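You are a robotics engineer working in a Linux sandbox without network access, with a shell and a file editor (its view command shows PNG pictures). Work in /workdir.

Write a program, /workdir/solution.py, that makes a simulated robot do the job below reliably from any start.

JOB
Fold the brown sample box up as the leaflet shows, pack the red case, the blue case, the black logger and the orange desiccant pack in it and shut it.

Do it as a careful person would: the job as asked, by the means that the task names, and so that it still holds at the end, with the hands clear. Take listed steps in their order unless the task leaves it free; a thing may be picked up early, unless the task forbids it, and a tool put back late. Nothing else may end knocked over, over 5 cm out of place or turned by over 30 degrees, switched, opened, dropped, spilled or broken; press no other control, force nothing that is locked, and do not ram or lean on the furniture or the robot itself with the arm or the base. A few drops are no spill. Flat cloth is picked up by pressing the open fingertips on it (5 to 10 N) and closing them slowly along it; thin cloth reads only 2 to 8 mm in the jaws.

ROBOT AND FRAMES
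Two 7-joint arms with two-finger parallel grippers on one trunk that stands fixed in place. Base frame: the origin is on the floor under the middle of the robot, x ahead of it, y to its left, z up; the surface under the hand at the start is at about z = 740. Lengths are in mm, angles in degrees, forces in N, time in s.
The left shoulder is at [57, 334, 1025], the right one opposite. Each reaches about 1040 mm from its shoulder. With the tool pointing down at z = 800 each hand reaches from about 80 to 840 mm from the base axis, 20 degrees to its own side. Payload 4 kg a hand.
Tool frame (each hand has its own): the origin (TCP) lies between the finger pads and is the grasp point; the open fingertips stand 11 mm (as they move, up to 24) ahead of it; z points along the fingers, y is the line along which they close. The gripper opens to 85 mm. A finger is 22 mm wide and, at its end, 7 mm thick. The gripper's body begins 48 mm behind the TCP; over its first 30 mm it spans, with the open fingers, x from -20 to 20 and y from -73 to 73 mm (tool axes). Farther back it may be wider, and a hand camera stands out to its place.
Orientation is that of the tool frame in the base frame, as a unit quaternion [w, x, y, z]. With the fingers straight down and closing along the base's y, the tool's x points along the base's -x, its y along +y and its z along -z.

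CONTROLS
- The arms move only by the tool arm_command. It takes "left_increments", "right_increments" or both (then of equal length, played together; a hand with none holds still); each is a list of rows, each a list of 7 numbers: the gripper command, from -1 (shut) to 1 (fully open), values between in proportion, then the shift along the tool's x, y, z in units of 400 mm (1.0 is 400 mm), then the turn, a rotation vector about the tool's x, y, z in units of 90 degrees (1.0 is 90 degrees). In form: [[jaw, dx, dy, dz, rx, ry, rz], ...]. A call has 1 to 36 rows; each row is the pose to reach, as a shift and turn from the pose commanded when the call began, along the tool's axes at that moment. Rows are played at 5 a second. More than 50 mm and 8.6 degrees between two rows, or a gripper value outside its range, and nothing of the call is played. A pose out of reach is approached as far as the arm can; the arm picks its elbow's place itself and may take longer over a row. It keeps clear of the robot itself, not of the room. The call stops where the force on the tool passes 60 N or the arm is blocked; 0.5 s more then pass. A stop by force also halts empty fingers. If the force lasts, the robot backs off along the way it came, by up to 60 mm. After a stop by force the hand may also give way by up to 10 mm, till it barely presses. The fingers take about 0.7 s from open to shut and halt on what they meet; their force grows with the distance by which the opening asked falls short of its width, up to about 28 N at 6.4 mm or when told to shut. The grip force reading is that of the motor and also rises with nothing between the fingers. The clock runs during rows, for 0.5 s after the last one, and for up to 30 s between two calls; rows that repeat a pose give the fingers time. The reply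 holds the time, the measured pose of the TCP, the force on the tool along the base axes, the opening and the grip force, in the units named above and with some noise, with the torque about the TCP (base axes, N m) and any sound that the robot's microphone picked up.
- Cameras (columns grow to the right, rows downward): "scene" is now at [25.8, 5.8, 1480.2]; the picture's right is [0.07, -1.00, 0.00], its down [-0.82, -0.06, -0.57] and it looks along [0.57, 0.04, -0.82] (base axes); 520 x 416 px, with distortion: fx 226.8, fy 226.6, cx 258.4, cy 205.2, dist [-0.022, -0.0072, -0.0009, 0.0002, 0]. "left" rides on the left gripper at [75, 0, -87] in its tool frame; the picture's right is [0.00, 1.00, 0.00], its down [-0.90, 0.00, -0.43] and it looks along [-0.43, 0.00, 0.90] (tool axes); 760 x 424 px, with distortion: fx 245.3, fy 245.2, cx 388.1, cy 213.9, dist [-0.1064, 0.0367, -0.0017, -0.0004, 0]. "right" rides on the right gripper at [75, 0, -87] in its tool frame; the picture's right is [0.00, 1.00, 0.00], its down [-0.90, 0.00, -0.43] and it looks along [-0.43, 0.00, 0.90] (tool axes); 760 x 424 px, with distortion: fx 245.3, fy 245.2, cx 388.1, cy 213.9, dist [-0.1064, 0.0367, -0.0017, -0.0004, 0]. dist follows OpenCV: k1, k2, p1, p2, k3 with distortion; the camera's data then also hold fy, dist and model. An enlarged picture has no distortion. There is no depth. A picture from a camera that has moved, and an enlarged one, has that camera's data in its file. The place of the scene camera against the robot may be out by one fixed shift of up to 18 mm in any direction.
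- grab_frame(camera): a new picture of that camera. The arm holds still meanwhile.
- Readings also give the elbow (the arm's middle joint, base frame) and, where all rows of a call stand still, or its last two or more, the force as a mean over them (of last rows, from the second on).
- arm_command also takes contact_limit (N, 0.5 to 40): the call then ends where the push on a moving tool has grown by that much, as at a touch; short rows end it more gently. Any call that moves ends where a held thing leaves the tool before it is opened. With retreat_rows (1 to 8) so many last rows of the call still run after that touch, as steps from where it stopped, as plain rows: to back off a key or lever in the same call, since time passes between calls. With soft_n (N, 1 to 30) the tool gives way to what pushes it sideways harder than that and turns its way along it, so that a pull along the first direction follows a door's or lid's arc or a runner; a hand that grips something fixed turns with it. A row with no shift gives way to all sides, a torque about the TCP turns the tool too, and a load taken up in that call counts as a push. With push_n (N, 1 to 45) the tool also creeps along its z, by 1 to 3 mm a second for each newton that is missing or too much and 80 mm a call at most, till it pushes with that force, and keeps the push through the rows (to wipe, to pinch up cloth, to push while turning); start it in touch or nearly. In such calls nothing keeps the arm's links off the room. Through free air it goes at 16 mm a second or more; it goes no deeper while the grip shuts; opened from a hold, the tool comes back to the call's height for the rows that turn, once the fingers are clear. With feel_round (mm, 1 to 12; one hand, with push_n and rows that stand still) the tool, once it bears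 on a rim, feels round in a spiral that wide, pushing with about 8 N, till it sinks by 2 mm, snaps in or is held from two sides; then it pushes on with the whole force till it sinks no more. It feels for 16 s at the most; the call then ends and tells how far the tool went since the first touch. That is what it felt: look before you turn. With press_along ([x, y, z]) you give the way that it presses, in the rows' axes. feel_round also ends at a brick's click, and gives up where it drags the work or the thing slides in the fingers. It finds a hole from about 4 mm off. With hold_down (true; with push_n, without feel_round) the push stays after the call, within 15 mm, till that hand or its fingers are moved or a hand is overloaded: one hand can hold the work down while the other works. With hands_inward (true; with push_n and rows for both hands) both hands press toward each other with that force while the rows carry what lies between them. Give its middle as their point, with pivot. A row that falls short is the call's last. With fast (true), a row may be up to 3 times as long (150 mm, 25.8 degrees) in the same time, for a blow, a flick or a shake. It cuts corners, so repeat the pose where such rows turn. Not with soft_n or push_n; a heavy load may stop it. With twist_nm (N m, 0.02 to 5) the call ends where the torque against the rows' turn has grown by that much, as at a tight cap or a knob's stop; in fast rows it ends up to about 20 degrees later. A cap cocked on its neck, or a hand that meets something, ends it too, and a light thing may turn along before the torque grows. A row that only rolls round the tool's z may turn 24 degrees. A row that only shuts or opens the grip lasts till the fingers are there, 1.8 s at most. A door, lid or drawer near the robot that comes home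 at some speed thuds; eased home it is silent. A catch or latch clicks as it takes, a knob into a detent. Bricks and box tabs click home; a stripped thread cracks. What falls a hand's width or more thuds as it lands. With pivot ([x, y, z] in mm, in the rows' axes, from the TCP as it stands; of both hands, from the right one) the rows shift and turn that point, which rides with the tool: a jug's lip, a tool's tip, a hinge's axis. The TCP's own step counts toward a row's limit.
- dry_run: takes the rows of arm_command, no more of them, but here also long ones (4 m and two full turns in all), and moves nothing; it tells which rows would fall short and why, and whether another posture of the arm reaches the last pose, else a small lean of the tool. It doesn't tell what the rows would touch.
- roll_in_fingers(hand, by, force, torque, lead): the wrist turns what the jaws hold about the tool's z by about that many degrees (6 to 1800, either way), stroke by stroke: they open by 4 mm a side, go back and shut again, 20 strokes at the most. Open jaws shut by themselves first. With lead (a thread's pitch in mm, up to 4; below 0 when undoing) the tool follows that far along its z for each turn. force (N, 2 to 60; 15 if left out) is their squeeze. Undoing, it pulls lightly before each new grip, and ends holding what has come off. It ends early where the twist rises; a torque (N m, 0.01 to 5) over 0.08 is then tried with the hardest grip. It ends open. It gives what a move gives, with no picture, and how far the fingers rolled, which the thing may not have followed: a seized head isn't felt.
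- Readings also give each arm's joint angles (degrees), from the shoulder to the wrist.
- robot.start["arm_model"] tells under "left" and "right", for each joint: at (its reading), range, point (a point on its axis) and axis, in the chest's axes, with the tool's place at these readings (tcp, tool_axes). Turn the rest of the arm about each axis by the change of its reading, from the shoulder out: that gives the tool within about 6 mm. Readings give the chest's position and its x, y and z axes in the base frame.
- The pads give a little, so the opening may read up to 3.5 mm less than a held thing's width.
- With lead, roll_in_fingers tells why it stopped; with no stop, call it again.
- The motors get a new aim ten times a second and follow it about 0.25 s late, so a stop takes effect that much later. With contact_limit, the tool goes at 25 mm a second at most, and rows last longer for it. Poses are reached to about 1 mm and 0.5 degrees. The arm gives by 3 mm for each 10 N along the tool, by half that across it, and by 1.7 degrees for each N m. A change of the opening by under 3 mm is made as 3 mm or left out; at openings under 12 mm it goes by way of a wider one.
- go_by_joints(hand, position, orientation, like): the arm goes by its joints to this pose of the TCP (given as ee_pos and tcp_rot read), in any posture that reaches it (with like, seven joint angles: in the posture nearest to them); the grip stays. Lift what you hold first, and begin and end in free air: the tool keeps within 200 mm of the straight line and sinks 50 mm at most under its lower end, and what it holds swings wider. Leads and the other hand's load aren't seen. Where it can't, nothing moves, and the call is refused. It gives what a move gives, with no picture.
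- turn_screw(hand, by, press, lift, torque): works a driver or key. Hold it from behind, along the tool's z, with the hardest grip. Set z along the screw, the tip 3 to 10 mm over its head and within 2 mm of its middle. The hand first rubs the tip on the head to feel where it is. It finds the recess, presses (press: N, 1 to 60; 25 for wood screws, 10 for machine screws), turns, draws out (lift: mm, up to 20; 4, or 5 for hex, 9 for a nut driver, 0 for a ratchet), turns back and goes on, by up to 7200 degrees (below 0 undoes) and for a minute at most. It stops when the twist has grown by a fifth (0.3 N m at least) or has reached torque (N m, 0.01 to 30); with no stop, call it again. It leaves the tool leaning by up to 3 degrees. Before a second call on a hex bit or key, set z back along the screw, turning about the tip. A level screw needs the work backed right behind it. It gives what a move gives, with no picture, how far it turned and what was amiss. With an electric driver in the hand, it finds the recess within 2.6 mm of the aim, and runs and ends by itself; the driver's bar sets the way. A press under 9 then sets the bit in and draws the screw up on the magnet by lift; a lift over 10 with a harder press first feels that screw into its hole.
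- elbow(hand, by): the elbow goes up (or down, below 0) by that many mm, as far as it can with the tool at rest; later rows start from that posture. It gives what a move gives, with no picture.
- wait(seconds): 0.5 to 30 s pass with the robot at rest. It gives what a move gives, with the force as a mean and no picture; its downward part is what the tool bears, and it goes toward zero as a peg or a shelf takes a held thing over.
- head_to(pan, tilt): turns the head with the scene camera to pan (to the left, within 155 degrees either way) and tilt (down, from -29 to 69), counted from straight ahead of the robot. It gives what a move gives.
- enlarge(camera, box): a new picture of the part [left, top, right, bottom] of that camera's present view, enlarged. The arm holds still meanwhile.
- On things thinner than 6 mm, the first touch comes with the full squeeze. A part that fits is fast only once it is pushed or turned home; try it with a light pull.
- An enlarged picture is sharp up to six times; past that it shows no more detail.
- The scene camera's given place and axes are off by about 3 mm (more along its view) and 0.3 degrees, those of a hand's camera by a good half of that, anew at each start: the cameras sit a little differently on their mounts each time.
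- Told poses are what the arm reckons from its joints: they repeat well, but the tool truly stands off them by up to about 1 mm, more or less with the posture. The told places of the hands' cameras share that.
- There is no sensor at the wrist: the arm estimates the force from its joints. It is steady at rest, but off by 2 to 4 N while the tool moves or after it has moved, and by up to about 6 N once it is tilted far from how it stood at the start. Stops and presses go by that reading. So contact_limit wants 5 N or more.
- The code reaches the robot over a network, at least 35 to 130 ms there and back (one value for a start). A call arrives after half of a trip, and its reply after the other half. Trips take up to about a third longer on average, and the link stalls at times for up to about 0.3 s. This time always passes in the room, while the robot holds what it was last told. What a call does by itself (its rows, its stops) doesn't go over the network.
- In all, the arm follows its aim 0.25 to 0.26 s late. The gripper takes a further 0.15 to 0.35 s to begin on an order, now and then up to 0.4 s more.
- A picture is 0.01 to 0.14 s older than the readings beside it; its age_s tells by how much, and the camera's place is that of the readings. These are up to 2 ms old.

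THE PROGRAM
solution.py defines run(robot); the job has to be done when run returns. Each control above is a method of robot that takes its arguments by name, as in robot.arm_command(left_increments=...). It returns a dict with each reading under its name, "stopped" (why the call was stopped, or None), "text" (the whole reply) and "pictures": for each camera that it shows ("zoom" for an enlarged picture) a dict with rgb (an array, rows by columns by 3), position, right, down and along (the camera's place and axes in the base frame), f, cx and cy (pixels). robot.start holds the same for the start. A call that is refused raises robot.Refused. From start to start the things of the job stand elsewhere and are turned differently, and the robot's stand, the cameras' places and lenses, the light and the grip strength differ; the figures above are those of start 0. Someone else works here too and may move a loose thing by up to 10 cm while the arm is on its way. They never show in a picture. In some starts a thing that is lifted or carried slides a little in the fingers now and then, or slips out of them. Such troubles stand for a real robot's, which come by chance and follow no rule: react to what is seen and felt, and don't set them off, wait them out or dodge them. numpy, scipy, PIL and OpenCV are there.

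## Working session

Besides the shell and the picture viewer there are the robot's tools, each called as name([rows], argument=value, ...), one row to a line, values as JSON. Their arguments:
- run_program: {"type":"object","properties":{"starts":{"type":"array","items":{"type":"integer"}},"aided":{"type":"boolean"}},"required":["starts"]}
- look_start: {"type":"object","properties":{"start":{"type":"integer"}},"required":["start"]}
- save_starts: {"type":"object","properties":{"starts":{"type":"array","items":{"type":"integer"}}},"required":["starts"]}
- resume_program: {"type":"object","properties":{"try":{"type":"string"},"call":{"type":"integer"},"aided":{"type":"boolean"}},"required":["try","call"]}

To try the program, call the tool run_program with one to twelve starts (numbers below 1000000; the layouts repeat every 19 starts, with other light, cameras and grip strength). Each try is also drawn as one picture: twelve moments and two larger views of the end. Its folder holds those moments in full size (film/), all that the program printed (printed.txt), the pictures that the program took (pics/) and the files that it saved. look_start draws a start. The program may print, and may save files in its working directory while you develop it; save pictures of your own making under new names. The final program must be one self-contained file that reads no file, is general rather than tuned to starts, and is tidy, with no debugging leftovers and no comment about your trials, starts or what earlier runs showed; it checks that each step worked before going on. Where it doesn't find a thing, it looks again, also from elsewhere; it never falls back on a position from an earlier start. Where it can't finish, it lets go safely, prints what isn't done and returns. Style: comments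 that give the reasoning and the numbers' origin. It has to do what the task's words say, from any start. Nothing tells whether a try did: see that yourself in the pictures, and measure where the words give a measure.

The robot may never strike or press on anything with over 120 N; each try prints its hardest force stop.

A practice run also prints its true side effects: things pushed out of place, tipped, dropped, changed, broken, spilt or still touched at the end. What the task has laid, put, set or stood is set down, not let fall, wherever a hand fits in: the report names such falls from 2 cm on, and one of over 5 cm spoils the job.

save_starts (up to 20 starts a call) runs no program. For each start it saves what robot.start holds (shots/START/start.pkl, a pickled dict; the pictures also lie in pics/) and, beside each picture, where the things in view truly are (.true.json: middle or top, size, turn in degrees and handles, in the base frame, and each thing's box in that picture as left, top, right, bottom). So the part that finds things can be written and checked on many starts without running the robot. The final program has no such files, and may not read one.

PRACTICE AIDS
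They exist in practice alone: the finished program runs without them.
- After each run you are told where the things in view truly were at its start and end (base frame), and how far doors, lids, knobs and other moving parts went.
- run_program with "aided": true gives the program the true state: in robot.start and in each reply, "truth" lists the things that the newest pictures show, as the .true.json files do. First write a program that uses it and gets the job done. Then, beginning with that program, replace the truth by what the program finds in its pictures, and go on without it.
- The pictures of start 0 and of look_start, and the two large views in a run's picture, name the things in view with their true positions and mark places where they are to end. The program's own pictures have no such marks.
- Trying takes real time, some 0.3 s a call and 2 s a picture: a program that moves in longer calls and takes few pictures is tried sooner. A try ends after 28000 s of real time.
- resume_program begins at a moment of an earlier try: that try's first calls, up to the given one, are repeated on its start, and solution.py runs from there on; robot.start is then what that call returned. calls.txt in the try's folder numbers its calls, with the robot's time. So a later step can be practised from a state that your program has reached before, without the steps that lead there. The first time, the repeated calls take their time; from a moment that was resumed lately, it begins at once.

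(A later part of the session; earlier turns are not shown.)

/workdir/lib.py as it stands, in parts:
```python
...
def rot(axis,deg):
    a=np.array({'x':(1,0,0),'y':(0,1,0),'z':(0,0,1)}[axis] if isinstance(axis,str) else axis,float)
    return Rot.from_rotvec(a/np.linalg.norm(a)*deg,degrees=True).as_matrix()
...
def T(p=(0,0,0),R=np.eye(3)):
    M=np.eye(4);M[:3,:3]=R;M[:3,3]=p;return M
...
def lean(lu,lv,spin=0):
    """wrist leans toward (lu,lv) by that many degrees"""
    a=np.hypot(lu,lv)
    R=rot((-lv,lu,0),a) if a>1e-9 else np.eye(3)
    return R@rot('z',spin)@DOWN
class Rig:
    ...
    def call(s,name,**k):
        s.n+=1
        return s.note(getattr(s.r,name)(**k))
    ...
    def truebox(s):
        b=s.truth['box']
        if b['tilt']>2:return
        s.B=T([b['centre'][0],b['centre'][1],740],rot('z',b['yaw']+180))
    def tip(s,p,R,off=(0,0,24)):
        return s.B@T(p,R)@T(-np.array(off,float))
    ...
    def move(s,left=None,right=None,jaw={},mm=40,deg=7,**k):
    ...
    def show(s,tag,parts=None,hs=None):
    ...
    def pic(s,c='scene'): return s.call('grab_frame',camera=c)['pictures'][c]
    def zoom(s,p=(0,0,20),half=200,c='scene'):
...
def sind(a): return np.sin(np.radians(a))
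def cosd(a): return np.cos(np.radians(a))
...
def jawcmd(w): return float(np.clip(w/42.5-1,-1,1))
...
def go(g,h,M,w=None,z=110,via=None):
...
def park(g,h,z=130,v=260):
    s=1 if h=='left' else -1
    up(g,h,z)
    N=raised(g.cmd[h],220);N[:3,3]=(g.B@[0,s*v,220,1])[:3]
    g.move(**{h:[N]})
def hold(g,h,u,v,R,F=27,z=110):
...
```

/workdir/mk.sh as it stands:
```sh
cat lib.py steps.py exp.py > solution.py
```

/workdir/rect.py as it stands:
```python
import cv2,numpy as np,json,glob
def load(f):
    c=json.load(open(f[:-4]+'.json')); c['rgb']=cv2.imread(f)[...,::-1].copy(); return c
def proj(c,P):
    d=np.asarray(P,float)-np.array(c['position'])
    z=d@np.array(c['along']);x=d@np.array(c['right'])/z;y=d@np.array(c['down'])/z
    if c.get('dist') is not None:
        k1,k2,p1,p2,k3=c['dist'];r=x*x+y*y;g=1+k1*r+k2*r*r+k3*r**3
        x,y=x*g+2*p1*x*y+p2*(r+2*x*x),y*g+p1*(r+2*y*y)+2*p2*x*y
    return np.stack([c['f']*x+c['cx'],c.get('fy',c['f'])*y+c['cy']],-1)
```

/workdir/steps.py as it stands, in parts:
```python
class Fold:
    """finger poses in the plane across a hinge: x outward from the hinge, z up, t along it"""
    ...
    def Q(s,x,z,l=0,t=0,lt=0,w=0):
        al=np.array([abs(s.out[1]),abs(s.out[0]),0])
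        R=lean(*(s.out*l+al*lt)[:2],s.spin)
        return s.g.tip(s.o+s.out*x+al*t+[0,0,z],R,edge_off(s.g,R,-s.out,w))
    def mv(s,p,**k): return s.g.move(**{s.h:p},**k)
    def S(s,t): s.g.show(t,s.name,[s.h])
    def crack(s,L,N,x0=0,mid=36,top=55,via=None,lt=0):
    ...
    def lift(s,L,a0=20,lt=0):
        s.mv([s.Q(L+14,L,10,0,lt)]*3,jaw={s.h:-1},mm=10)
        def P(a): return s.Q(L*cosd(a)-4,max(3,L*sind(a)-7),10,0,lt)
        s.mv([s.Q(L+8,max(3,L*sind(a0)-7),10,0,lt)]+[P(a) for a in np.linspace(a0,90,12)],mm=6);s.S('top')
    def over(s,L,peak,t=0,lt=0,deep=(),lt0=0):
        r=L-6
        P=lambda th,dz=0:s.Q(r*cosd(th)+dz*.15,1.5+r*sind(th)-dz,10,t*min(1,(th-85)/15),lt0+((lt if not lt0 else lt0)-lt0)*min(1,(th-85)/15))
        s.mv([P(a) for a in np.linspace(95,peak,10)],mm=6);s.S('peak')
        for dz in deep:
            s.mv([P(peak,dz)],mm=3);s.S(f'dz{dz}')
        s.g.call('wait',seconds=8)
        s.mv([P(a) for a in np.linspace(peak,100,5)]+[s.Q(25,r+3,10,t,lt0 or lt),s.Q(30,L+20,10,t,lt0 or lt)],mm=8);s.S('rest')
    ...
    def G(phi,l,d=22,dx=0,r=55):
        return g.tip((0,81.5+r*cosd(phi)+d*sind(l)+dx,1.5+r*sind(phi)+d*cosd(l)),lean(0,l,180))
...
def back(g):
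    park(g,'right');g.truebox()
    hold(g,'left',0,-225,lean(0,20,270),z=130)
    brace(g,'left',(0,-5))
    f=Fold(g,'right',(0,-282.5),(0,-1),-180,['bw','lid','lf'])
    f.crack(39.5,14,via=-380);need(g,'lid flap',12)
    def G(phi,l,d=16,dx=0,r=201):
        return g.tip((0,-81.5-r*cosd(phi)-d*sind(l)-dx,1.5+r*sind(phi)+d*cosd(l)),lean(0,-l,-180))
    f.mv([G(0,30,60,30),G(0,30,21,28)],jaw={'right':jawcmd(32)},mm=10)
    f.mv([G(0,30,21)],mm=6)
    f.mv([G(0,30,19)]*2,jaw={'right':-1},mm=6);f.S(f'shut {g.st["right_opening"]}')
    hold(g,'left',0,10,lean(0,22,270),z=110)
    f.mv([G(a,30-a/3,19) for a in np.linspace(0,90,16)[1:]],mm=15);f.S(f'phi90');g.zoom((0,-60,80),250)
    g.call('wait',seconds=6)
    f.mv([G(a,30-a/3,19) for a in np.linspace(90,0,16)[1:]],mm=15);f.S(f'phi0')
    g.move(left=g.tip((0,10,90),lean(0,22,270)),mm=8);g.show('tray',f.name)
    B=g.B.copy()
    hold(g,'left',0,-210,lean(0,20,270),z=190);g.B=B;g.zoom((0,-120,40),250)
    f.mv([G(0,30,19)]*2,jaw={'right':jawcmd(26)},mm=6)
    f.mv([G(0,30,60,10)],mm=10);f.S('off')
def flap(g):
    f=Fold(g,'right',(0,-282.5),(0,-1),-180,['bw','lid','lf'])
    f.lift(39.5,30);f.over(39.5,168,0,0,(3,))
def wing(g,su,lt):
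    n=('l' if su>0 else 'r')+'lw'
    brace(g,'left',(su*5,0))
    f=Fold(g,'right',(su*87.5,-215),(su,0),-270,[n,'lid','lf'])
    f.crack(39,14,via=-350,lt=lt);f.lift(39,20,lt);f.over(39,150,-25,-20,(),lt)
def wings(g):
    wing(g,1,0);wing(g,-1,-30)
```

```bash
cd /workdir && cat top.py tab.py; python tab.py | head -40; python top.py
```

```text
import cv2,numpy as np,glob
from rect import *
S=3.6
xs=np.arange(900,150,-S);ys=np.arange(400,-800,-S)
X,Y=np.meshgrid(xs,ys,indexing='ij');P=np.stack([X,Y,X*0+740],-1)
ims=[]
for n in range(19):
    c=load(f'shots/{n}/pics/000_scene.png');uv=proj(c,P).astype(np.float32)
    im=cv2.remap(c['rgb'],uv[...,0],uv[...,1],cv2.INTER_LINEAR)[...,::-1].copy()
    for x in range(200,900,100):
        r=int((900-x)/S);cv2.line(im,(0,r),(8,r),(0,255,255));cv2.putText(im,str(x//100),(10,r+4),0,.35,(0,255,255))
    for y in range(-700,400,100):
        q=int((400-y)/S);cv2.line(im,(q,im.shape[0]-(14 if y==0 else 6)),(q,im.shape[0]),(0,255,255))
    cv2.putText(im,str(n),(im.shape[1]-30,16),0,.6,(0,0,255),2);ims.append(im)
ims.append(ims[0]*0)
cv2.imwrite('v/a.png',np.vstack([np.hstack(ims[i:i+5]) for i in range(0,20,5)]))
import json,pickle
for s in range(19):
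    T={}
    for c in ['scene','right','left']:
        for t in json.load(open(f'shots/{s}/pics/000_{c}.true.json'))['things']: T[t['name']]=t
    d=pickle.load(open(f'shots/{s}/start.pkl','rb'))
    print(s,'L',d['left_ee_pos'],'R',d['right_ee_pos'],d['head pan, tilt'],d['chest position'])
    for n,t in T.items():
        if 'moves' not in t: print('    ',n,t.get('centre',t.get('top')),t['size'],t['yaw'])
    print('     parts',[n[17:] for n,t in T.items() if 'moves' in t])
0 L [470.7, 271.8, 1039.3] R [443.7, -120.5, 1047.8] [4.0, 55.3] [-0.1, -0.1, 1024.8]
     brown sample box [483.0, -78.0, 741.0] [183.0, 163.0, 3.0] 161.0
     red case [706.0, 182.0, 755.0] [74.0, 42.0, 19.0] 55.0
     brown sample box inside [482.0, -80.0, 743.0] [156.0, 126.0] 161.0
     blue case [649.0, 226.0, 755.0] [74.0, 42.0, 19.0] 48.0
     black logger [593.0, 270.0, 754.0] [68.0, 34.0, 17.0] 54.0
     orange desiccant pack [536.0, 314.0, 755.0] [60.0, 40.0, 18.0] 50.0
     goods board [621.0, 248.0, 743.0] [104.0, 284.0, 6.0] 52.0
     manifold y valve [632.0, 479.0, 785.0] [30.0, 68.0, 78.0] 90.0
     parts ['back wall', 'right back ear', 'right side', 'left back ear', 'left side', 'lid', 'front wall', 'right lid wing']
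1 L [461.3, 287.8, 1041.2] R [533.3, -107.2, 986.7] [-1.8, 62.5] [0.1, -0.1, 1024.9]
     brown sample box [504.0, -158.0, 741.0] [183.0, 163.0, 3.0] -179.0
     red case [476.0, 166.0, 755.0] [74.0, 42.0, 19.0] -88.0
     brown sample box inside [504.0, -159.0, 743.0] [156.0, 126.0] -179.0
     blue case [548.0, 165.0, 755.0] [74.0, 42.0, 19.0] -95.0
     black logger [620.0, 164.0, 754.0] [68.0, 34.0, 17.0] -89.0
     orange desiccant pack [692.0, 163.0, 755.0] [60.0, 40.0, 18.0] -93.0
     leaflet [776.0, -190.0, 873.0] [420.0, 193.0, 265.0] -101.0
     parts ['front wall', 'wall top', 'left side', 'left front ear', 'inner wall', 'right side', 'right front ear', 'back wall', 'left back ear']
2 L [482.6, 247.9, 991.8] R [519.1, -161.8, 990.3] [-20.6, 63.7] [0.1, 0.0, 1024.7]
     brown sample box [461.0, -154.0, 741.0] [183.0, 163.0, 3.0] 148.0
     red case [422.0, 135.0, 755.0] [74.0, 42.0, 19.0] -79.0
     brown sample box inside [460.0, -156.0, 743.0] [156.0, 126.0] 148.0
     blue case [494.0, 145.0, 755.0] [74.0, 42.0, 19.0] -86.0
     black logger [565.0, 155.0, 754.0] [68.0, 34.0, 17.0] -80.0
     orange desiccant pack [636.0, 165.0, 755.0] [60.0, 40.0, 18.0] -84.0
     goods board [529.0, 150.0, 743.0] [104.0, 284.0, 6.0] -82.0
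     manifold y valve [582.0, 429.0, 785.0] [30.0, 68.0, 78.0] 90.0
     parts ['left side', 'front wall', 'left front ear', 'wall top', 'back wall', 'left back ear', 'inner wall', 'right side']
3 L [418.4, 192.0, 1080.5] R [431.0, -158.7, 1075.9] [-3.4, 58.3] [-0.1, -0.1, 1024.9]
     brown sample box [432.0, -142.0, 741.0] [183.0, 163.0, 3.0] -156.0
     red case [633.0, 176.0, 755.0] [74.0, 42.0, 19.0] 100.0
     brown sample box inside [433.0, -144.0, 743.0] [156.0, 126.0] -156.0
     blue case [562.0, 167.0, 755.0] [74.0, 42.0, 19.0] 93.0
     black logger [490.0, 157.0, 754.0] [68.0, 34.0, 17.0] 99.0
     orange desiccant pack [419.0, 148.0, 755.0] [60.0, 40.0, 18.0] 95.0
     goods board [526.0, 162.0, 743.0] [104.0, 284.0, 6.0] 97.0
     parts ['back wall', 'right side', 'front wall', 'left side', 'right back ear', 'wall top', 'left back ear', 'right front ear', 'left front ear']
4 L [542.8, 314.5, 1000.4] R [501.6, -207.7, 1011.2] [-10.9, 64.0] [0.0, -0.2, 1024.7]
     brown sample box [470.0, -160.0, 741.0] [183.0, 163.0, 3.0] -156.0
```

View /workdir/v/a.png

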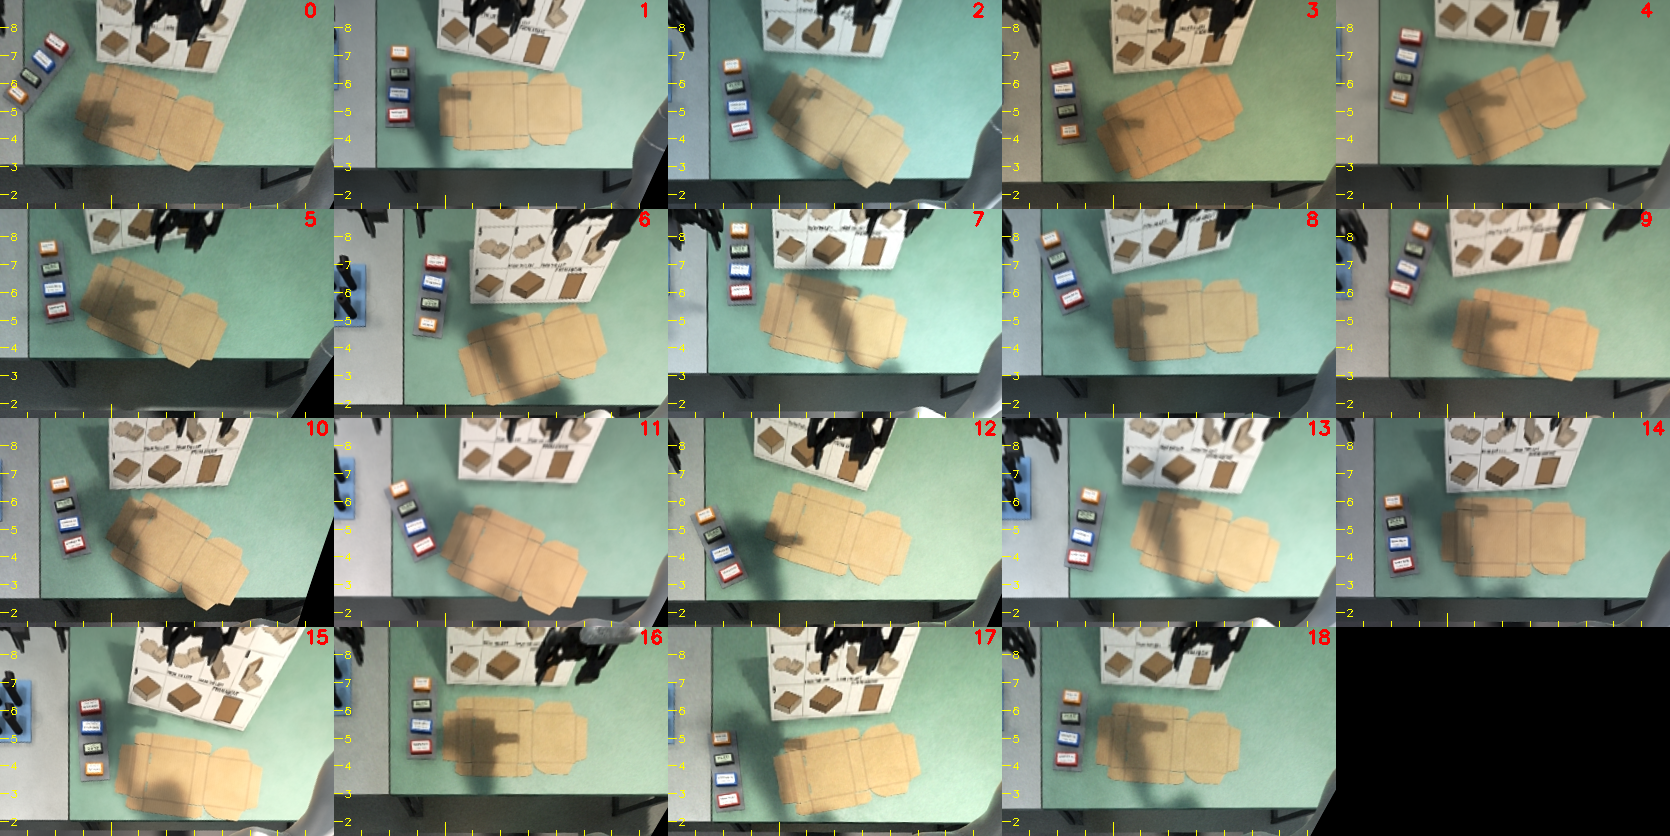

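```bash
cd /workdir && cat > exp.py <<'E'
def shut(g):
    # left as a stop on the front wall, right pushes the lid over
    nm=['bw','lid','lf','llw','rlw','lbe','rbe']
    f=Fold(g,'right',(0,-81.5),(0,-1),-180,nm)
    go(g,'left',g.tip((0,78.3,15),lean(0,0,180)),34,z=110)
    g.move(left=[g.cmd['left']]*3,jaw={'left':-1});g.show('grip',nm,['left'])
    go(g,'right',f.Q(230,20,30),0,z=260)
    f.mv([f.Q(170*cosd(a),170*sind(a),30) for a in np.linspace(10,90,10)],mm=15);f.S('up')
    P=lambda a,r=120:f.Q(-r*sind(a)+2,50+r*cosd(a),30-a/4)
    f.mv([P(a) for a in np.linspace(0,25,5)],mm=10);f.S('25');g.zoom((0,0,60),200)
    g.move(left=[g.cmd['left']]*3,jaw={'left':jawcmd(34)})
    g.move(left=[g.tip((0,78.3,70),lean(0,0,180)),g.tip((0,130,70),lean(0,20,180))])
    g.move(left=[g.tip((0,130,20),lean(0,30,180)),g.tip((0,92,20),lean(0,30,180))],jaw={'left':-1},mm=10);g.show('stop',nm)
    for a1 in (45,60,70,80,86,92):
        f.mv([P(a) for a in np.linspace(a1-10,a1,3)],mm=8);g.show(f'a{a1}',nm)
    g.zoom((0,0,60),200)
    for z in (48,42):
        f.mv([g.tip((0,50,z),lean(0,-10,-180))],mm=5);g.show(f'z{z}',nm)
    g.call('wait',seconds=8)
    f.mv([g.tip((0,50,120),lean(0,-10,-180))],mm=8);g.show(f'off',nm)
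    g.call('wait',seconds=8);park(g,'right');park(g,'left');g.zoom((0,0,60),200);g.show('end',nm)
def run(robot):
    g=Rig(robot);g.pic();g.B=T([472,-125,740],rot('z',-8))
    try:
      n='rlw';lt=-42
      f=Fold(g,'right',(-87.5,-215),(-1,0),-270,[n,'lid','lf'])
      f.crack(39,14,via=-380,lt=lt);f.lift(39,20,lt);f.over(39,152,-25,-20,(),lt)
      park(g,'right',v=380)
      g.move(left=[g.tip((0,-210,10),lean(0,20,270)),g.tip((0,-190,80),lean(0,20,270)),g.tip((0,-100,180),lean(0,20,270))],mm=10)
      g.zoom((0,-60,60),250);g.truebox();g.show('free');print('=====',g.n)
      shut(g)
    except SystemExit as e: print(e)
    print(g.n)
E
sh mk.sh
```

```text
(no output)
```

resume_program(try="031_start18", call=208, aided=true)

```text
start 18: the program ran to its end; ended at 611 s after 48 calls; force stops 0; side effects: none; picture: runs/032_start18/film.png
truly, at the start (base frame, mm): brown sample box middle [479.0, -130.0, 741.0], turned 176.0 degrees; red case middle [416.0, 157.0, 755.0], turned -92.0 degrees; brown sample box inside top [479.0, -132.0, 743.0], turned 176.0 degrees; blue case middle [487.0, 151.0, 755.0], turned -99.0 degrees; black logger middle [559.0, 144.0, 754.0], turned -93.0 degrees; orange desiccant pack middle [631.0, 138.0, 755.0], turned -97.0 degrees; brown sample box back wall middle [471.0, -236.0, 741.0], turned to -0.0 degrees (shut 90.0, open 0.0); brown sample box left back ear middle [586.0, -244.0, 741.0], turned to 0.0 degrees (shut 90.0, open 0.0); goods board middle [523.0, 148.0, 743.0], turned -95.0 degrees; brown sample box left side middle [594.0, -139.0, 741.0], turned to 0.0 degrees (shut 90.0, open 0.0); brown sample box lid middle [463.0, -336.0, 741.0], turned to 0.0 degrees (shut 90.0,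 open 0.0); brown sample box right back ear middle [356.0, -226.0, 741.0], turned to 0.0 degrees (shut 90.0, open 0.0); manifold y valve middle [582.0, 429.0, 785.0], turned 90.0 degrees; brown sample box left lid wing middle [568.0, -347.0, 741.0], turned to 0.0 degrees (shut 90.0, open 0.0); brown sample box right side middle [363.0, -122.0, 741.0], turned to 0.0 degrees (shut 90.0, open 0.0); brown sample box front wall middle [487.0, -25.0, 741.0], turned to -0.0 degrees (shut 90.0, open 0.0)
truly, at the end (base frame, mm): brown sample box middle [493.0, 59.0, 741.0], turned 172.0 degrees; red case middle [425.0, 203.0, 755.0], turned -94.0 degrees; brown sample box inside top [493.0, 57.0, 743.0], turned 172.0 degrees; blue case middle [496.0, 194.0, 755.0], turned -102.0 degrees; black logger middle [567.0, 184.0, 754.0], turned -96.0 degrees; orange desiccant pack middle [639.0, 175.0, 755.0], turned -100.0 degrees; brown sample box wall top middle [504.0, 137.0, 790.0], turned to 88.8 degrees (shut 90.0, open 0.0); brown sample box inner wall middle [503.0, 133.0, 766.0], turned to 90.3 degrees (shut 90.0, open 0.0); brown sample box front wall middle [504.0, 140.0, 766.0], turned to 89.4 degrees (shut 90.0, open 0.0); brown sample box right front ear middle [442.0, 145.0, 766.0], turned to 89.6 degrees (shut 90.0, open 0.0); brown sample box left front ear middle [566.0, 128.0, 766.0], turned to 89.6 degrees (shut 90.0, open 0.0); goods board middle [532.0, 190.0, 743.0], turned -98.0 degrees; brown sample box right side middle [402.0, 72.0, 766.0], turned to 89.3 degrees (shut 90.0, open 0.0); brown sample box left side middle [584.0, 46.0, 766.0], turned to 89.3 degrees (shut 90.0, open 0.0); brown sample box lid flap middle [464.0, -151.0, 878.0], turned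 to 103.3 degrees (shut 90.0, open 0.0); brown sample box right back ear middle [418.0, -12.0, 766.0], turned to 85.0 degrees (shut 90.0, open 0.0)
truly, parts that move: brown sample box back wall turns from 90 (shut) to 0 (open) degrees: -0 at the start, -0.1 to 79.6 on the way, 14.3 at the end; brown sample box left back ear turns from 90 (shut) to 0 (open) degrees: 0 at the start, 0 to 88.8 on the way, 85.9 at the end; brown sample box left side turns from 90 (shut) to 0 (open) degrees: 0 at the start, 0 to 89.5 on the way, 89.3 at the end; brown sample box lid turns from 90 (shut) to 0 (open) degrees: 0 at the start, -0.1 to 76.5 on the way, 34.4 at the end; brown sample box right back ear turns from 90 (shut) to 0 (open) degrees: 0 at the start, 0 to 86 on the way, 85 at the end; brown sample box left lid wing turns from 90 (shut) to 0 (open) degrees: 0 at the start, 0 to 87.7 on the way, 87.5 at the end; brown sample box right side turns from 90 (shut) to 0 (open) degrees: 0 at the start, 0 to 89.5 on the way, 89.3 at the end; brown sample box front wall turns from 90 (shut) to 0 (open) degrees: -0 at the start, -0 to 89.7 on the way, 89.4 at the end
 llw=88 ls=89 lid=1 lf=102 rbe=85 rlw=91 rs=89 wt=91 box[466.0, -119.0, 741.0]172.0 t0
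===== 20
23 grip: L[ 0.7 78.1 15.8] e[ 0.6 -0.2  0.8] F[ 0.3 -2.1 -0.8] | bw=5 lbe=86 rbe=85
26 up: R[  0.4 -87.8 167.4] e[ 0.4 -0.3  0.9] F[-1.3 -1.4  1.9] | llw=88 lid=62 lf=103 rlw=91
27 25: R[  0.7 -39.8 157.3] e[ 0.7 -0.7  1.3] F[-0.2 -1.7  3.7] | llw=88 lid=63 lf=103 rlw=91
31 stop: L[ 0.1 91.6 19.6] e[ 0.1 -0.5 -0.4] F[-1.2 -1.6 -0.6] R[  0.3 -39.6 156.5] e[ 0.3 -0.5  0.5] F[-0.1  0.3  3.2] | bw=32 lbe=86 lid=41 lf=103 rbe=85 box[486.0, 17.0, 741.0]174.0 t0
32 a45: L[ 0.1 91.6 19.7] e[ 0.1 -0.5 -0.3] F[ 1.7 -1.6  1.1] R[ -0.3  -5.7 133.8] e[-0.3 -0.5  1.2] F[-0.1 -0.6  1.5] | bw=34 lbe=86 lid=51 lf=103 rbe=85 rlw=91 box[486.0, 17.0, 741.0]174.0 t0
33 a60: L[ 0.1 91.6 19.7] e[ 0.1 -0.5 -0.3] F[ 2.1 -2.4  1. ] R[  0.1  14.  109.4] e[0.1 0.1 1.1] F[ 1.1 -1.4  2. ] | bw=32 lbe=86 llw=88 lid=67 lf=103 rbe=85 rlw=91 box[486.0, 17.0, 741.0]174.0 t0
34 a70: L[ 0.1 91.6 19.7] e[ 0.1 -0.5 -0.3] F[ 1.9 -2.4  0.9] R[ 0.6 22.4 90.7] e[ 0.5 -0.2  1.1] F[ 0.7 -0.5  4. ] | bw=38 lbe=86 llw=88 lid=68 lf=103 rbe=85 rlw=91 box[486.0, 17.0, 741.0]174.0 t0
35 a80: L[ 0.1 91.5 19.7] e[ 0.1 -0.6 -0.3] F[ 1.4 -3.8  1. ] R[-0.3 27.7 70.3] e[-0.3 -0.2  0.6] F[ 0.3 -1.7  3.8] | bw=42 lbe=86 llw=88 lid=70 lf=103 rbe=86 rlw=91 box[486.0, 17.0, 741.0]174.0 t0
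36 a86: L[ 0.1 91.6 19.7] e[ 0.1 -0.5 -0.3] F[ 1.1 -3.7  0.8] R[ 0.1 29.3 58.5] e[ 0.1 -0.1  1.1] F[ 1.3 -0.6  2.1] | bw=42 lbe=86 llw=88 lid=72 lf=103 rbe=86 rlw=91 box[486.0, 23.0, 741.0]174.0 t0
37 a92: L[ 0.7 93.  20.5] e[0.7 1.1 0.4] F[-0.6 -0.9  0.6] R[ 1.  28.7 49. ] e[ 1.  -1.2  4. ] F[ 1.1 -4.8  6.6] | bw=38 lbe=86 llw=88 lid=76 lf=97 rbe=86 rlw=91 box[488.0, 27.0, 741.0]173.0 t0
39 z48: L[ 1.1 95.3 19.6] e[ 1.1  3.7 -0.7] F[0.4 4.5 0. ] R[ 1.2 47.2 50.2] e[ 1.1 -3.3  2.1] F[-0.3 -8.3  5.5] | bw=35 lbe=86 llw=88 lid=72 lf=117 rbe=85 rlw=91 box[493.0, 57.0, 741.0]172.0 t0
40 z42: L[ 1.1 95.5 18.2] e[ 1.1  4.  -2.1] F[-0.1  6.4 -4.1] R[ 1.  48.4 47.3] e[ 1.  -2.4  5.2] F[ 0.2 -9.  10.5] | bw=32 lbe=86 llw=88 lid=75 lf=116 rbe=85 rlw=91 box[493.0, 58.0, 741.0]172.0 t0
42 off: L[ 0.2 92.  20.2] e[0.2 0.  0.2] F[ 0.3 -1.5 -0.1] R[  0.4  50.8 120.4] e[0.3 0.7 0.4] F[ 0.3 -0.7  2. ] | bw=39 lbe=86 llw=88 lid=58 lf=103 rbe=85 rlw=91 box[493.0, 59.0, 741.0]172.0 t0
48 end: L[  0.6 247.4 199.1] e[ 0.6 -0.6 -0.1] F[-0.3 -1.7  0.8] R[   0.2 -254.8  196.2] e[ 0.2  0.9 -0.2] F[-0.3  1.5 -1.2] | lf=103 rbe=85 box[493.0, 59.0, 741.0]172.0 t0
48
```

```bash
cd /workdir && python - <<'E'
s=open('steps.py').read()
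a=s.index("    f.mv([G(a,30-a/3,19) for a in np.linspace(90,0,16)");b=s.index("    f.mv([G(0,30,19)]*2,jaw={'right':jawcmd(26)}")
s=s[:a]+"""    B=g.B.copy()
    g.move(left=[g.tip((0,10,90),lean(0,22,270)),g.tip((0,120,220),lean(0,22,270))],mm=20)
    f.mv([G(a,30-a/3,19) for a in np.linspace(90,0,16)[1:]],mm=15);g.show(f'phi0',f.name);g.zoom((0,-120,40),250)
    hold(g,'left',0,-210,lean(0,20,270),z=220);g.B=B;g.show('held',f.name)
"""+s[b:]
s=s.replace("wing(g,1,0);wing(g,-1,-30)","""wing(g,1,0);wing(g,-1,-42)
    park(g,'right',v=380);g.show('tilt',['bw'])
    g.move(left=[g.tip((0,-210,10),lean(0,20,270))]+[g.tip((0,-81.5-128*cosd(a),10+128*sind(a)),lean(0,20,270)) for a in (15,30,45,60)]+[g.tip((0,-100,200),lean(0,20,270))],mm=10)
    g.zoom((0,-60,60),250);g.truebox();g.show('free')
def touch(g,p,n,R):
    n=np.array(n,float);return g.tip(np.array(p)+n*(10*abs(n@R[:,0])+6*abs(n@R[:,1])),R)
def shut(g):
    nm=['bw','lid','lf','llw','rlw','lbe','rbe']
    Rl=lean(0,25,270)
    go(g,'left',touch(g,(45,86,62),(0,0,1),Rl),0,z=110)
    g.move(left=touch(g,(45,86,40),(0,0,1),Rl),mm=4);g.show('press',nm,['left'])
    R=lean(0,-35,-270)
    A=lambda a,r:touch(g,(-15,-81.5-r*cosd(a),1.5+r*sind(a)),(0,-sind(a),-cosd(a)),R)
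    go(g,'right',g.tip((-15,-330,14),R),0,z=220)
    g.move(right=[g.tip((-15,-275,12),R)]+[A(a,185) for a in np.linspace(10,85,10)]+[A(85,130),A(93,130)],mm=15);g.show('up',nm)
    g.call('wait',seconds=8);g.show('up',nm)
    def P(a,r=80):
        n=np.array([0,-cosd(a),sind(a)])
        return touch(g,np.array([-15,-81.5+r*sind(a),50+r*cosd(a)])+1.5*n,n,R)
    for a1 in (15,30,45,60,70,80,86,92):
        g.move(right=[P(a) for a in np.linspace(a1-8,a1,3)],mm=8);g.show(f'a{a1}',nm,['right'])
    g.zoom((0,0,60),200)
    g.move(right=[P(90,110)],mm=8);g.show(f'r110',nm,['right'])
    for a in (93,97):
        g.move(right=[P(a,110)],mm=5);g.show(f'a{a}',nm,['right'])
    g.call('wait',seconds=8)
    g.move(right=[P(60,110)],mm=8);g.show(f'off',nm)
    g.call('wait',seconds=8);park(g,'right');park(g,'left');g.zoom((0,0,60),200);g.show('end',nm)""")
open('steps.py','w').write(s)
E
cat > exp.py <<'E'
def run(robot):
    g=Rig(robot);g.call('head_to',pan=-25,tilt=58);g.pic();g.truebox()
    try:
      for step in (back,flap,wings,shut):
        print('=====',step.__name__,g.n);step(g)
    except SystemExit as e: print(e)
    print(g.n)
E
sh mk.sh
```

```text
(no output)
```

resume_program(try="030_start18", call=141, aided=true)

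```text
start 18: the program ran to its end; ended at 607 s after 111 calls; force stops 0; side effects: none; picture: runs/033_start18/film.png
truly, at the start (base frame, mm): brown sample box middle [479.0, -130.0, 741.0], turned 176.0 degrees; red case middle [416.0, 157.0, 755.0], turned -92.0 degrees; brown sample box inside top [479.0, -132.0, 743.0], turned 176.0 degrees; blue case middle [487.0, 151.0, 755.0], turned -99.0 degrees; black logger middle [559.0, 144.0, 754.0], turned -93.0 degrees; orange desiccant pack middle [631.0, 138.0, 755.0], turned -97.0 degrees; brown sample box back wall middle [471.0, -236.0, 741.0], turned to -0.0 degrees (shut 90.0, open 0.0); brown sample box left back ear middle [586.0, -244.0, 741.0], turned to 0.0 degrees (shut 90.0, open 0.0); goods board middle [523.0, 148.0, 743.0], turned -95.0 degrees; brown sample box left side middle [594.0, -139.0, 741.0], turned to 0.0 degrees (shut 90.0, open 0.0); brown sample box lid middle [463.0, -336.0, 741.0], turned to 0.0 degrees (shut 90.0, open 0.0); brown sample box right back ear middle [356.0, -226.0, 741.0], turned to 0.0 degrees (shut 90.0, open 0.0); manifold y valve middle [582.0, 429.0, 785.0], turned 90.0 degrees; brown sample box left lid wing middle [568.0, -347.0, 741.0], turned to 0.0 degrees (shut 90.0, open 0.0); brown sample box right side middle [363.0, -122.0, 741.0], turned to 0.0 degrees (shut 90.0, open 0.0); brown sample box front wall middle [487.0, -25.0, 741.0], turned to -0.0 degrees (shut 90.0, open 0.0)
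truly, at the end (base frame, mm): brown sample box middle [472.0, -124.0, 741.0], turned 171.0 degrees; red case middle [416.0, 157.0, 755.0], turned -92.0 degrees; brown sample box inside top [472.0, -125.0, 743.0], turned 171.0 degrees; blue case middle [487.0, 151.0, 755.0], turned -99.0 degrees; black logger middle [559.0, 144.0, 754.0], turned -93.0 degrees; orange desiccant pack middle [631.0, 138.0, 755.0], turned -97.0 degrees; brown sample box lid middle [460.0, -209.0, 852.0], turned to 56.7 degrees (shut 90.0, open 0.0); goods board middle [523.0, 148.0, 743.0], turned -95.0 degrees; brown sample box lid flap middle [466.0, -167.0, 914.0], turned to 102.1 degrees (shut 90.0, open 0.0); brown sample box left lid wing middle [549.0, -203.0, 849.0], turned to 87.5 degrees (shut 90.0, open 0.0); brown sample box right lid wing middle [377.0, -178.0, 849.0], turned to 93.3 degrees (shut 90.0, open 0.0); brown sample box wall top middle [484.0, -46.0, 789.0], turned to 91.0 degrees (shut 90.0, open 0.0); brown sample box back wall middle [458.0, -219.0, 761.0], turned to 52.3 degrees (shut 90.0, open 0.0); brown sample box front wall middle [484.0, -43.0, 766.0], turned to 89.4 degrees (shut 90.0, open 0.0); brown sample box inner wall middle [483.0, -50.0, 766.0], turned to 88.2 degrees (shut 90.0, open 0.0); brown sample box left front ear middle [546.0, -55.0, 766.0], turned to 89.6 degrees (shut 90.0, open 0.0)
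truly, parts that move: brown sample box back wall turns from 90 (shut) to 0 (open) degrees: -0 at the start, -0.1 to 90.6 on the way, 52.3 at the end; brown sample box left back ear turns from 90 (shut) to 0 (open) degrees: 0 at the start, 0 to 89 on the way, 86.8 at the end; brown sample box left side turns from 90 (shut) to 0 (open) degrees: 0 at the start, 0 to 89.5 on the way, 89.5 at the end; brown sample box lid turns from 90 (shut) to 0 (open) degrees: 0 at the start, 0 to 92.3 on the way, 56.7 at the end; brown sample box right back ear turns from 90 (shut) to 0 (open) degrees: 0 at the start, 0 to 90.1 on the way, 90 at the end; brown sample box left lid wing turns from 90 (shut) to 0 (open) degrees: 0 at the start, 0 to 147.8 on the way, 87.5 at the end; brown sample box right side turns from 90 (shut) to 0 (open) degrees: 0 at the start, 0 to 89.5 on the way, 89.5 at the end; brown sample box front wall turns from 90 (shut) to 0 (open) degrees: -0 at the start, -0 to 89.4 on the way, 89.4 at the end
peak: R[ -67.2 -238.4   19.3] e[-1.3  1.1  2.4] F[-6.7  0.1 11.3] | lid=0 lf=101 rlw=157
80 rest: R[-122.7 -239.7   57.3] e[ 1.8 -0.1 -0.6] F[-0.9  0.5  1.1] | lid=0 lf=100 rlw=94
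82 tilt: L[   3.7 -211.8    6.4] e[11.7 -7.9 31.6] F[ 4.6 -0.7 26.6] R[   5.5 -363.9  201.5] e[ 1.8  0.1 -1. ] F[1.1 0.3 0.7] | bw=32 box[471.0, -137.0, 784.0]172.0 t32
84 free: L[   2.4 -104.   201.5] e[ 0.9 -1.1  1.4] F[-1.4 -1.9 -0.2] R[   7.5 -367.   201.5] e[ 2.3 -0.2 -1. ] F[0.8 0.4 0.5] | bw=31 lbe=86 llw=87 ls=89 lid=0 lf=100 rbe=84 rlw=94 rs=89 wt=91 box[472.0, -124.0, 741.0]172.0 t0
===== shut 84
87 press: L[45.3 84.7 49.5] e[ 0.3 -1.1  5.2] F[-1.4  0.   7.2] | lbe=86 lf=100
90 up: L[45.7 85.2 49.4] e[ 0.8 -0.6  5.1] F[-1.2  0.2  7.5] R[-13.6 -82.7 130.9] e[ 1.4 -0.1 -0.8] F[ 2.5 -1.7  1.1] | llw=87 lid=9 lf=100 rlw=94 box[472.0, -124.0, 742.0]172.0 t1
91 up: L[46.2 85.1 49.4] e[ 1.2 -0.8  5.1] F[-0.8 -0.   7.4] R[-13.5 -82.9 131.1] e[ 1.5 -0.4 -0.7] F[ 2.4 -1.8  1.3] | llw=87 lid=9 lf=100 rlw=94 box[473.0, -125.0, 742.0]172.0 t1
92 a15: R[-14.2 -69.  128.5] e[ 0.8 -0.6 -0.8] F[ 2.  -2.6  2.2] | llw=87 lid=14 lf=100 rlw=94
93 a30: R[-14.3 -47.3 121.4] e[ 0.8 -0.9 -0.7] F[ 0.8 -2.5  1.4] | bw=90 llw=87 lid=28 lf=100 rlw=94
94 a45: R[-14.3 -27.6 108.4] e[ 0.7 -0.4 -0.5] F[ 0.5 -2.6  1.4] | bw=90 llw=87 lid=44 lf=100 rlw=94
95 a60: R[-14.3 -13.5  92. ] e[ 0.8 -0.1 -0.1] F[-1.  -1.9  4.3] | bw=90 llw=87 lid=59 lf=100 rbe=90 rlw=94
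96 a70: R[-13.9  -7.9  81.3] e[ 1.1 -0.3  0. ] F[ 0.5 -0.   5.2] | bw=90 llw=87 lid=69 lf=100 rbe=90 rlw=94
97 a80: R[-14.2  -3.6  69.4] e[ 0.9  0.  -0.2] F[0.7 0.3 4.5] | bw=90 lid=79 lf=100 rbe=90 rlw=94
98 a86: R[-14.2  -2.8  62.2] e[ 0.9 -0.6  0. ] F[-0.3 -0.2  3.9] | bw=90 lid=85 lf=100 rbe=90 rlw=94
99 a92: R[-14.6  -1.1  54.9] e[0.4 0.2 0.1] F[1.8 0.6 3.7] | bw=90 lid=91 lf=100 rbe=90 rlw=94
101 r110: R[-15.   29.1  57.2] e[0.1 0.6 0. ] F[-0.1 -0.7  2.2] | bw=90 lid=89 lf=100 rlw=94
102 a93: R[-13.9  28.3  52.4] e[ 1.1 -0.5  0.5] F[ 1.2 -0.   2.2] | bw=90 lid=92 lf=100 rlw=94
103 a97: R[-14.   28.4  51.6] e[ 1.  -0.4  6.8] F[-0.8 -3.1 17.1] | bw=91 lid=92 lf=100 rlw=94
105 off: L[46.4 84.8 49.4] e[ 1.4 -1.1  5.1] F[-0.1 -1.4  7. ] R[-14.1  11.9 106.9] e[ 0.9 -0.7 -0.2] F[0.6 0.3 0.4] | llw=88 lid=67 lf=102 rlw=93 box[472.0, -124.0, 741.0]172.0 t0
111 end: L[  0.1 249.  197.7] e[ 0.1 -0.9 -0.6] F[-1.  -1.8  0.5] R[   1.8 -246.9  199.8] e[ 1.8 -0.7 -0.6] F[1.  1.4 1.7] | bw=52 llw=88 lid=57 lf=102 rlw=93 box[472.0, -124.0, 741.0]171.0 t0
111
```

```bash
cd /workdir && grep -n "=====" runs/033*/printed.txt; python - <<'E'
s=open('steps.py').read()
s=s.replace("f.lift(39.5,30);f.over(39.5,168,0,0,(3,))","f.lift(39.5,30);f.over(39.5,96,0,0,())")
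s=s.replace("f.over(39,150,-25,-20,(),lt)","f.over(39,157 if su>0 else 150,-25,-20,(),lt)")
a=s.index("    for a1 in (15,30,45,60,70,80,86,92):")
s=s[:a]+'''    g.move(right=[P(a) for a in np.linspace(5,50,10)],mm=8);g.show(f'a50',nm)
    print('=====',g.n)
    tuck(g)
def tuck(g):
    nm=['bw','lid','lf','llw','rlw']
    R=lean(0,-35,-270);Rl=lean(0,15,270)
    def P(a,r=80):
        n=np.array([0,-cosd(a),sind(a)])
        return touch(g,np.array([-15,-81.5+r*sind(a),50+r*cosd(a)])+1.5*n,n,R)
    def K(lam,phi,gap=0,c=21):
        s=lam+phi;n=np.array([0,-cosd(s),sind(s)])
        p=np.array([15,-81.5+152.5*sind(lam)+c*sind(s),50+152.5*cosd(lam)+c*cosd(s)])+(1.5+gap)*n
        return g.tip(p,Rl,(-10,0,24))
    g.move(left=[g.tip((45,100,70),lean(0,25,270)),g.tip((45,125,150),lean(0,25,270))],mm=20);g.show('left off',nm)
    g.move(right=[P(55),P(60)],mm=8);g.show(f'a60',nm)
    g.move(left=[K(50,60,25),K(60,60,5),K(62,62)],mm=10);g.show('on flap',nm)
    S=lambda gap:touch(g,(-15,-83-gap,40),(0,-1,0),R)
    g.move(right=[P(45),g.tip((-15,-115,100),R),S(20),S(0)],mm=15);g.show('stop',nm);g.zoom((0,0,60),200)
    for lam,phi in ((63,75),(64,90),(65,106),(72,106),(77,105),(80,103)):
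        g.move(left=[K(lam,phi)],mm=4);g.show(f'K{lam},{phi}',nm)
    g.zoom((0,0,60),200)
    g.move(left=[K(80,103,20)],mm=5);g.show('let go',nm)
    g.move(left=[g.tip((15,100,110),Rl),g.tip((15,55,110),Rl),g.tip((15,55,80),Rl)],mm=15)
    g.move(left=[g.tip((15,55,46),Rl)],mm=4);g.show('press',nm)
    g.call('wait',seconds=8)
    g.move(left=[g.tip((15,55,110),Rl)],right=[S(25)],mm=5);g.show('off',nm)
    park(g,'right');park(g,'left');g.zoom((0,0,60),200);g.show('end',nm)
    g.call('wait',seconds=30);g.show('end',nm)
'''
open('steps.py','w').write(s)
E
cat > exp.py <<'E'
def run(robot):
    g=Rig(robot);g.call('head_to',pan=-25,tilt=58);g.pic();g.truebox()
    try:
      for step in (back,flap,wings,shut):
        print('=====',step.__name__,g.n);step(g)
    except SystemExit as e: print(e)
    print(g.n)
E
sh mk.sh
```

```text
1:===== back 2
15:===== flap 41
20:===== wings 47
39:===== shut 84
```

resume_program(try="030_start18", call=141, aided=true)

```text
start 18: the program ran to its end; ended at 641 s after 116 calls; force stops 0; side effects: none; picture: runs/034_start18/film.png
truly, at the start (base frame, mm): brown sample box middle [479.0, -130.0, 741.0], turned 176.0 degrees; red case middle [416.0, 157.0, 755.0], turned -92.0 degrees; brown sample box inside top [479.0, -132.0, 743.0], turned 176.0 degrees; blue case middle [487.0, 151.0, 755.0], turned -99.0 degrees; black logger middle [559.0, 144.0, 754.0], turned -93.0 degrees; orange desiccant pack middle [631.0, 138.0, 755.0], turned -97.0 degrees; brown sample box back wall middle [471.0, -236.0, 741.0], turned to -0.0 degrees (shut 90.0, open 0.0); brown sample box left back ear middle [586.0, -244.0, 741.0], turned to 0.0 degrees (shut 90.0, open 0.0); goods board middle [523.0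, 148.0, 743.0], turned -95.0 degrees; brown sample box left side middle [594.0, -139.0, 741.0], turned to 0.0 degrees (shut 90.0, open 0.0); brown sample box lid middle [463.0, -336.0, 741.0], turned to 0.0 degrees (shut 90.0, open 0.0); brown sample box right back ear middle [356.0, -226.0, 741.0], turned to 0.0 degrees (shut 90.0, open 0.0); manifold y valve middle [582.0, 429.0, 785.0], turned 90.0 degrees; brown sample box left lid wing middle [568.0, -347.0, 741.0], turned to 0.0 degrees (shut 90.0, open 0.0); brown sample box right side middle [363.0, -122.0, 741.0], turned to 0.0 degrees (shut 90.0, open 0.0); brown sample box front wall middle [487.0, -25.0, 741.0], turned to -0.0 degrees (shut 90.0, open 0.0)
truly, at the end (base frame, mm): brown sample box middle [470.0, -117.0, 741.0], turned 172.0 degrees; red case middle [416.0, 157.0, 755.0], turned -92.0 degrees; brown sample box inside top [470.0, -119.0, 743.0], turned 172.0 degrees; blue case middle [487.0, 151.0, 755.0], turned -99.0 degrees; black logger middle [559.0, 144.0, 754.0], turned -93.0 degrees; orange desiccant pack middle [631.0, 138.0, 755.0], turned -97.0 degrees; goods board middle [523.0, 148.0, 743.0], turned -95.0 degrees; brown sample box wall top middle [481.0, -39.0, 789.0], turned to 90.7 degrees (shut 90.0, open 0.0); brown sample box front wall middle [482.0, -36.0, 766.0], turned to 89.4 degrees (shut 90.0, open 0.0); brown sample box inner wall middle [481.0, -43.0, 766.0], turned to 88.6 degrees (shut 90.0, open 0.0); brown sample box back wall middle [458.0, -199.0, 766.0], turned to 87.5 degrees (shut 90.0, open 0.0); brown sample box lid flap middle [480.0, -48.0, 763.0], turned to 84.6 degrees (shut 90.0, open 0.0); brown sample box left front ear middle [543.0, -49.0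, 766.0], turned to 89.6 degrees (shut 90.0, open 0.0); brown sample box left back ear middle [523.0, -204.0, 766.0], turned to 89.5 degrees (shut 90.0, open 0.0); brown sample box right back ear middle [395.0, -186.0, 766.0], turned to 89.4 degrees (shut 90.0, open 0.0); brown sample box lid middle [469.0, -124.0, 786.0], turned to 94.9 degrees (shut 90.0, open 0.0)
truly, parts that move: brown sample box back wall turns from 90 (shut) to 0 (open) degrees: -0 at the start, -0.1 to 90.5 on the way, 87.5 at the end; brown sample box left back ear turns from 90 (shut) to 0 (open) degrees: 0 at the start, 0 to 90 on the way, 89.5 at the end; brown sample box left side turns from 90 (shut) to 0 (open) degrees: 0 at the start, 0 to 89.7 on the way, 89.7 at the end; brown sample box lid turns from 90 (shut) to 0 (open) degrees: 0 at the start, 0 to 94.9 on the way, 94.9 at the end; brown sample box right back ear turns from 90 (shut) to 0 (open) degrees: 0 at the start, 0 to 90 on the way, 89.4 at the end; brown sample box left lid wing turns from 90 (shut) to 0 (open) degrees: 0 at the start, 0 to 155.4 on the way, 91.7 at the end; brown sample box right side turns from 90 (shut) to 0 (open) degrees: 0 at the start, 0 to 89.5 on the way, 89.4 at the end; brown sample box front wall turns from 90 (shut) to 0 (open) degrees: -0 at the start, -0 to 89.4 on the way, 89.4 at the end
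0: L[ 45.4 124.1 149.9] e[ 0.4 -0.9 -0.1] F[ 0.8 -4.   0. ] R[-14.2 -13.2  92.2] e[0.8 0.1 0.1] F[ 0.3 -0.2  2.6] | bw=90 llw=92 lid=56 lf=53 rlw=98 box[470.0, -115.0, 741.0]172.0 t0
96 on flap: L[ 15.4  80.6 108.9] e[ 0.4 -0.4  0.4] F[ 0.4 -3.7  2.1] R[-14.1 -13.4  91.7] e[ 1.  -0.1 -0.4] F[0.  0.  0.7] | bw=90 llw=92 lid=62 lf=54 rlw=98 box[469.0, -125.0, 741.0]172.0 t0
97 stop: L[ 16.   81.4 109.2] e[1.  0.4 0.7] F[-0.  -1.3  2.8] R[-14.6 -91.7  39.6] e[ 0.4 -0.6 -0.5] F[ 1.1 -3.9  1.1] | bw=90 lid=61 lf=62 rlw=98 box[470.0, -122.0, 741.0]172.0 t0
99 K63,75: L[ 16.   79.3 102.5] e[0.9 0.1 0.5] F[-0.2  1.6  1.5] R[-14.6 -91.6  39.7] e[ 0.4 -0.5 -0.4] F[ 0.7 -4.2  1.1] | bw=90 lid=62 lf=77 rlw=98 box[470.0, -122.0, 741.0]172.0 t0
100 K64,90: L[16.3 77.  96.3] e[1.3 1.2 0.3] F[1.5 3.1 3.8] R[-14.6 -92.1  39.7] e[ 0.5 -1.  -0.4] F[ 0.6 -5.2  1.2] | bw=90 lid=64 lf=88 box[470.0, -122.0, 741.0]172.0 t0
101 K65,106: L[16.7 72.9 92.7] e[1.7 1.7 1.4] F[0.3 2.3 4.5] R[-14.2 -92.5  39.8] e[ 0.9 -1.3 -0.3] F[ 0.5 -6.3  1.2] | bw=90 lid=65 lf=101 box[470.0, -122.0, 741.0]171.0 t0
102 K72,106: L[16.3 76.5 73.9] e[1.3 1.  0.3] F[3.  1.3 2.3] R[-14.3 -92.5  39.9] e[ 0.8 -1.4 -0.2] F[ 0.4 -6.2  1.1] | bw=90 lid=72 lf=103 box[470.0, -122.0, 741.0]171.0 t0
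103 K77,105: L[16.1 78.4 61. ] e[1.1 0.8 0.3] F[0.1 1.6 3.6] R[-14.2 -92.6  39.9] e[ 0.9 -1.4 -0.2] F[ 0.5 -6.   1.1] | bw=90 lid=76 lf=103 box[470.0, -123.0, 742.0]172.0 t0
104 K80,103: L[16.6 79.4 52.3] e[ 1.5  0.7 -0.5] F[2.1 2.7 2.6] R[-14.1 -92.3  40. ] e[ 0.9 -1.2 -0.1] F[ 0.7 -5.7  1.1] | bw=90 lid=80 lf=102 box[470.0, -122.0, 742.0]171.0 t0
106 let go: L[15.7 97.5 52.4] e[ 0.7 -1.1  0.6] F[-1.  -1.7  1.3] R[-14.3 -91.1  39.9] e[ 0.8  0.1 -0.2] F[ 0.9 -1.9  1.9] | bw=86 lid=82 lf=92 box[470.0, -117.0, 741.0]172.0 t0
108 press: L[15.7 54.2 47.5] e[ 0.6 -0.7  1.5] F[-2.5 -2.4  4.7] R[-14.3 -91.2  39.9] e[ 0.8 -0.  -0.2] F[ 0.9 -2.1  1.8] | bw=88 lid=95 lf=85 box[470.0, -117.0, 741.0]172.0 t0
110 off: L[ 15.4  54.5 110.6] e[ 0.4 -0.5  0.6] F[ 0.7 -1.3  0.2] R[ -13.5 -116.6   40.2] e[ 1.5 -0.5  0.1] F[-0.3 -0.   1.7] | bw=88 lid=95 lf=85 box[470.0, -117.0, 741.0]172.0 t0
115 end: L[  0.3 253.7 197.2] e[ 0.2 -0.   0.4] F[ 1.7 -1.8  1.6] R[   1.1 -246.7  199.7] e[ 1.2 -0.6 -0.7] F[-0.6  0.5  0.9] | bw=88 lf=85 box[470.0, -117.0, 741.0]172.0 t0
116 end: L[  0.4 252.9 196.6] e[ 0.3 -0.8 -0.2] F[ 1.6 -1.9  0.7] R[   1.1 -246.7  199.7] e[ 1.2 -0.6 -0.7] F[-0.6  0.4  1. ] | bw=88 lf=85 box[470.0, -117.0, 741.0]172.0 t0
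116
```

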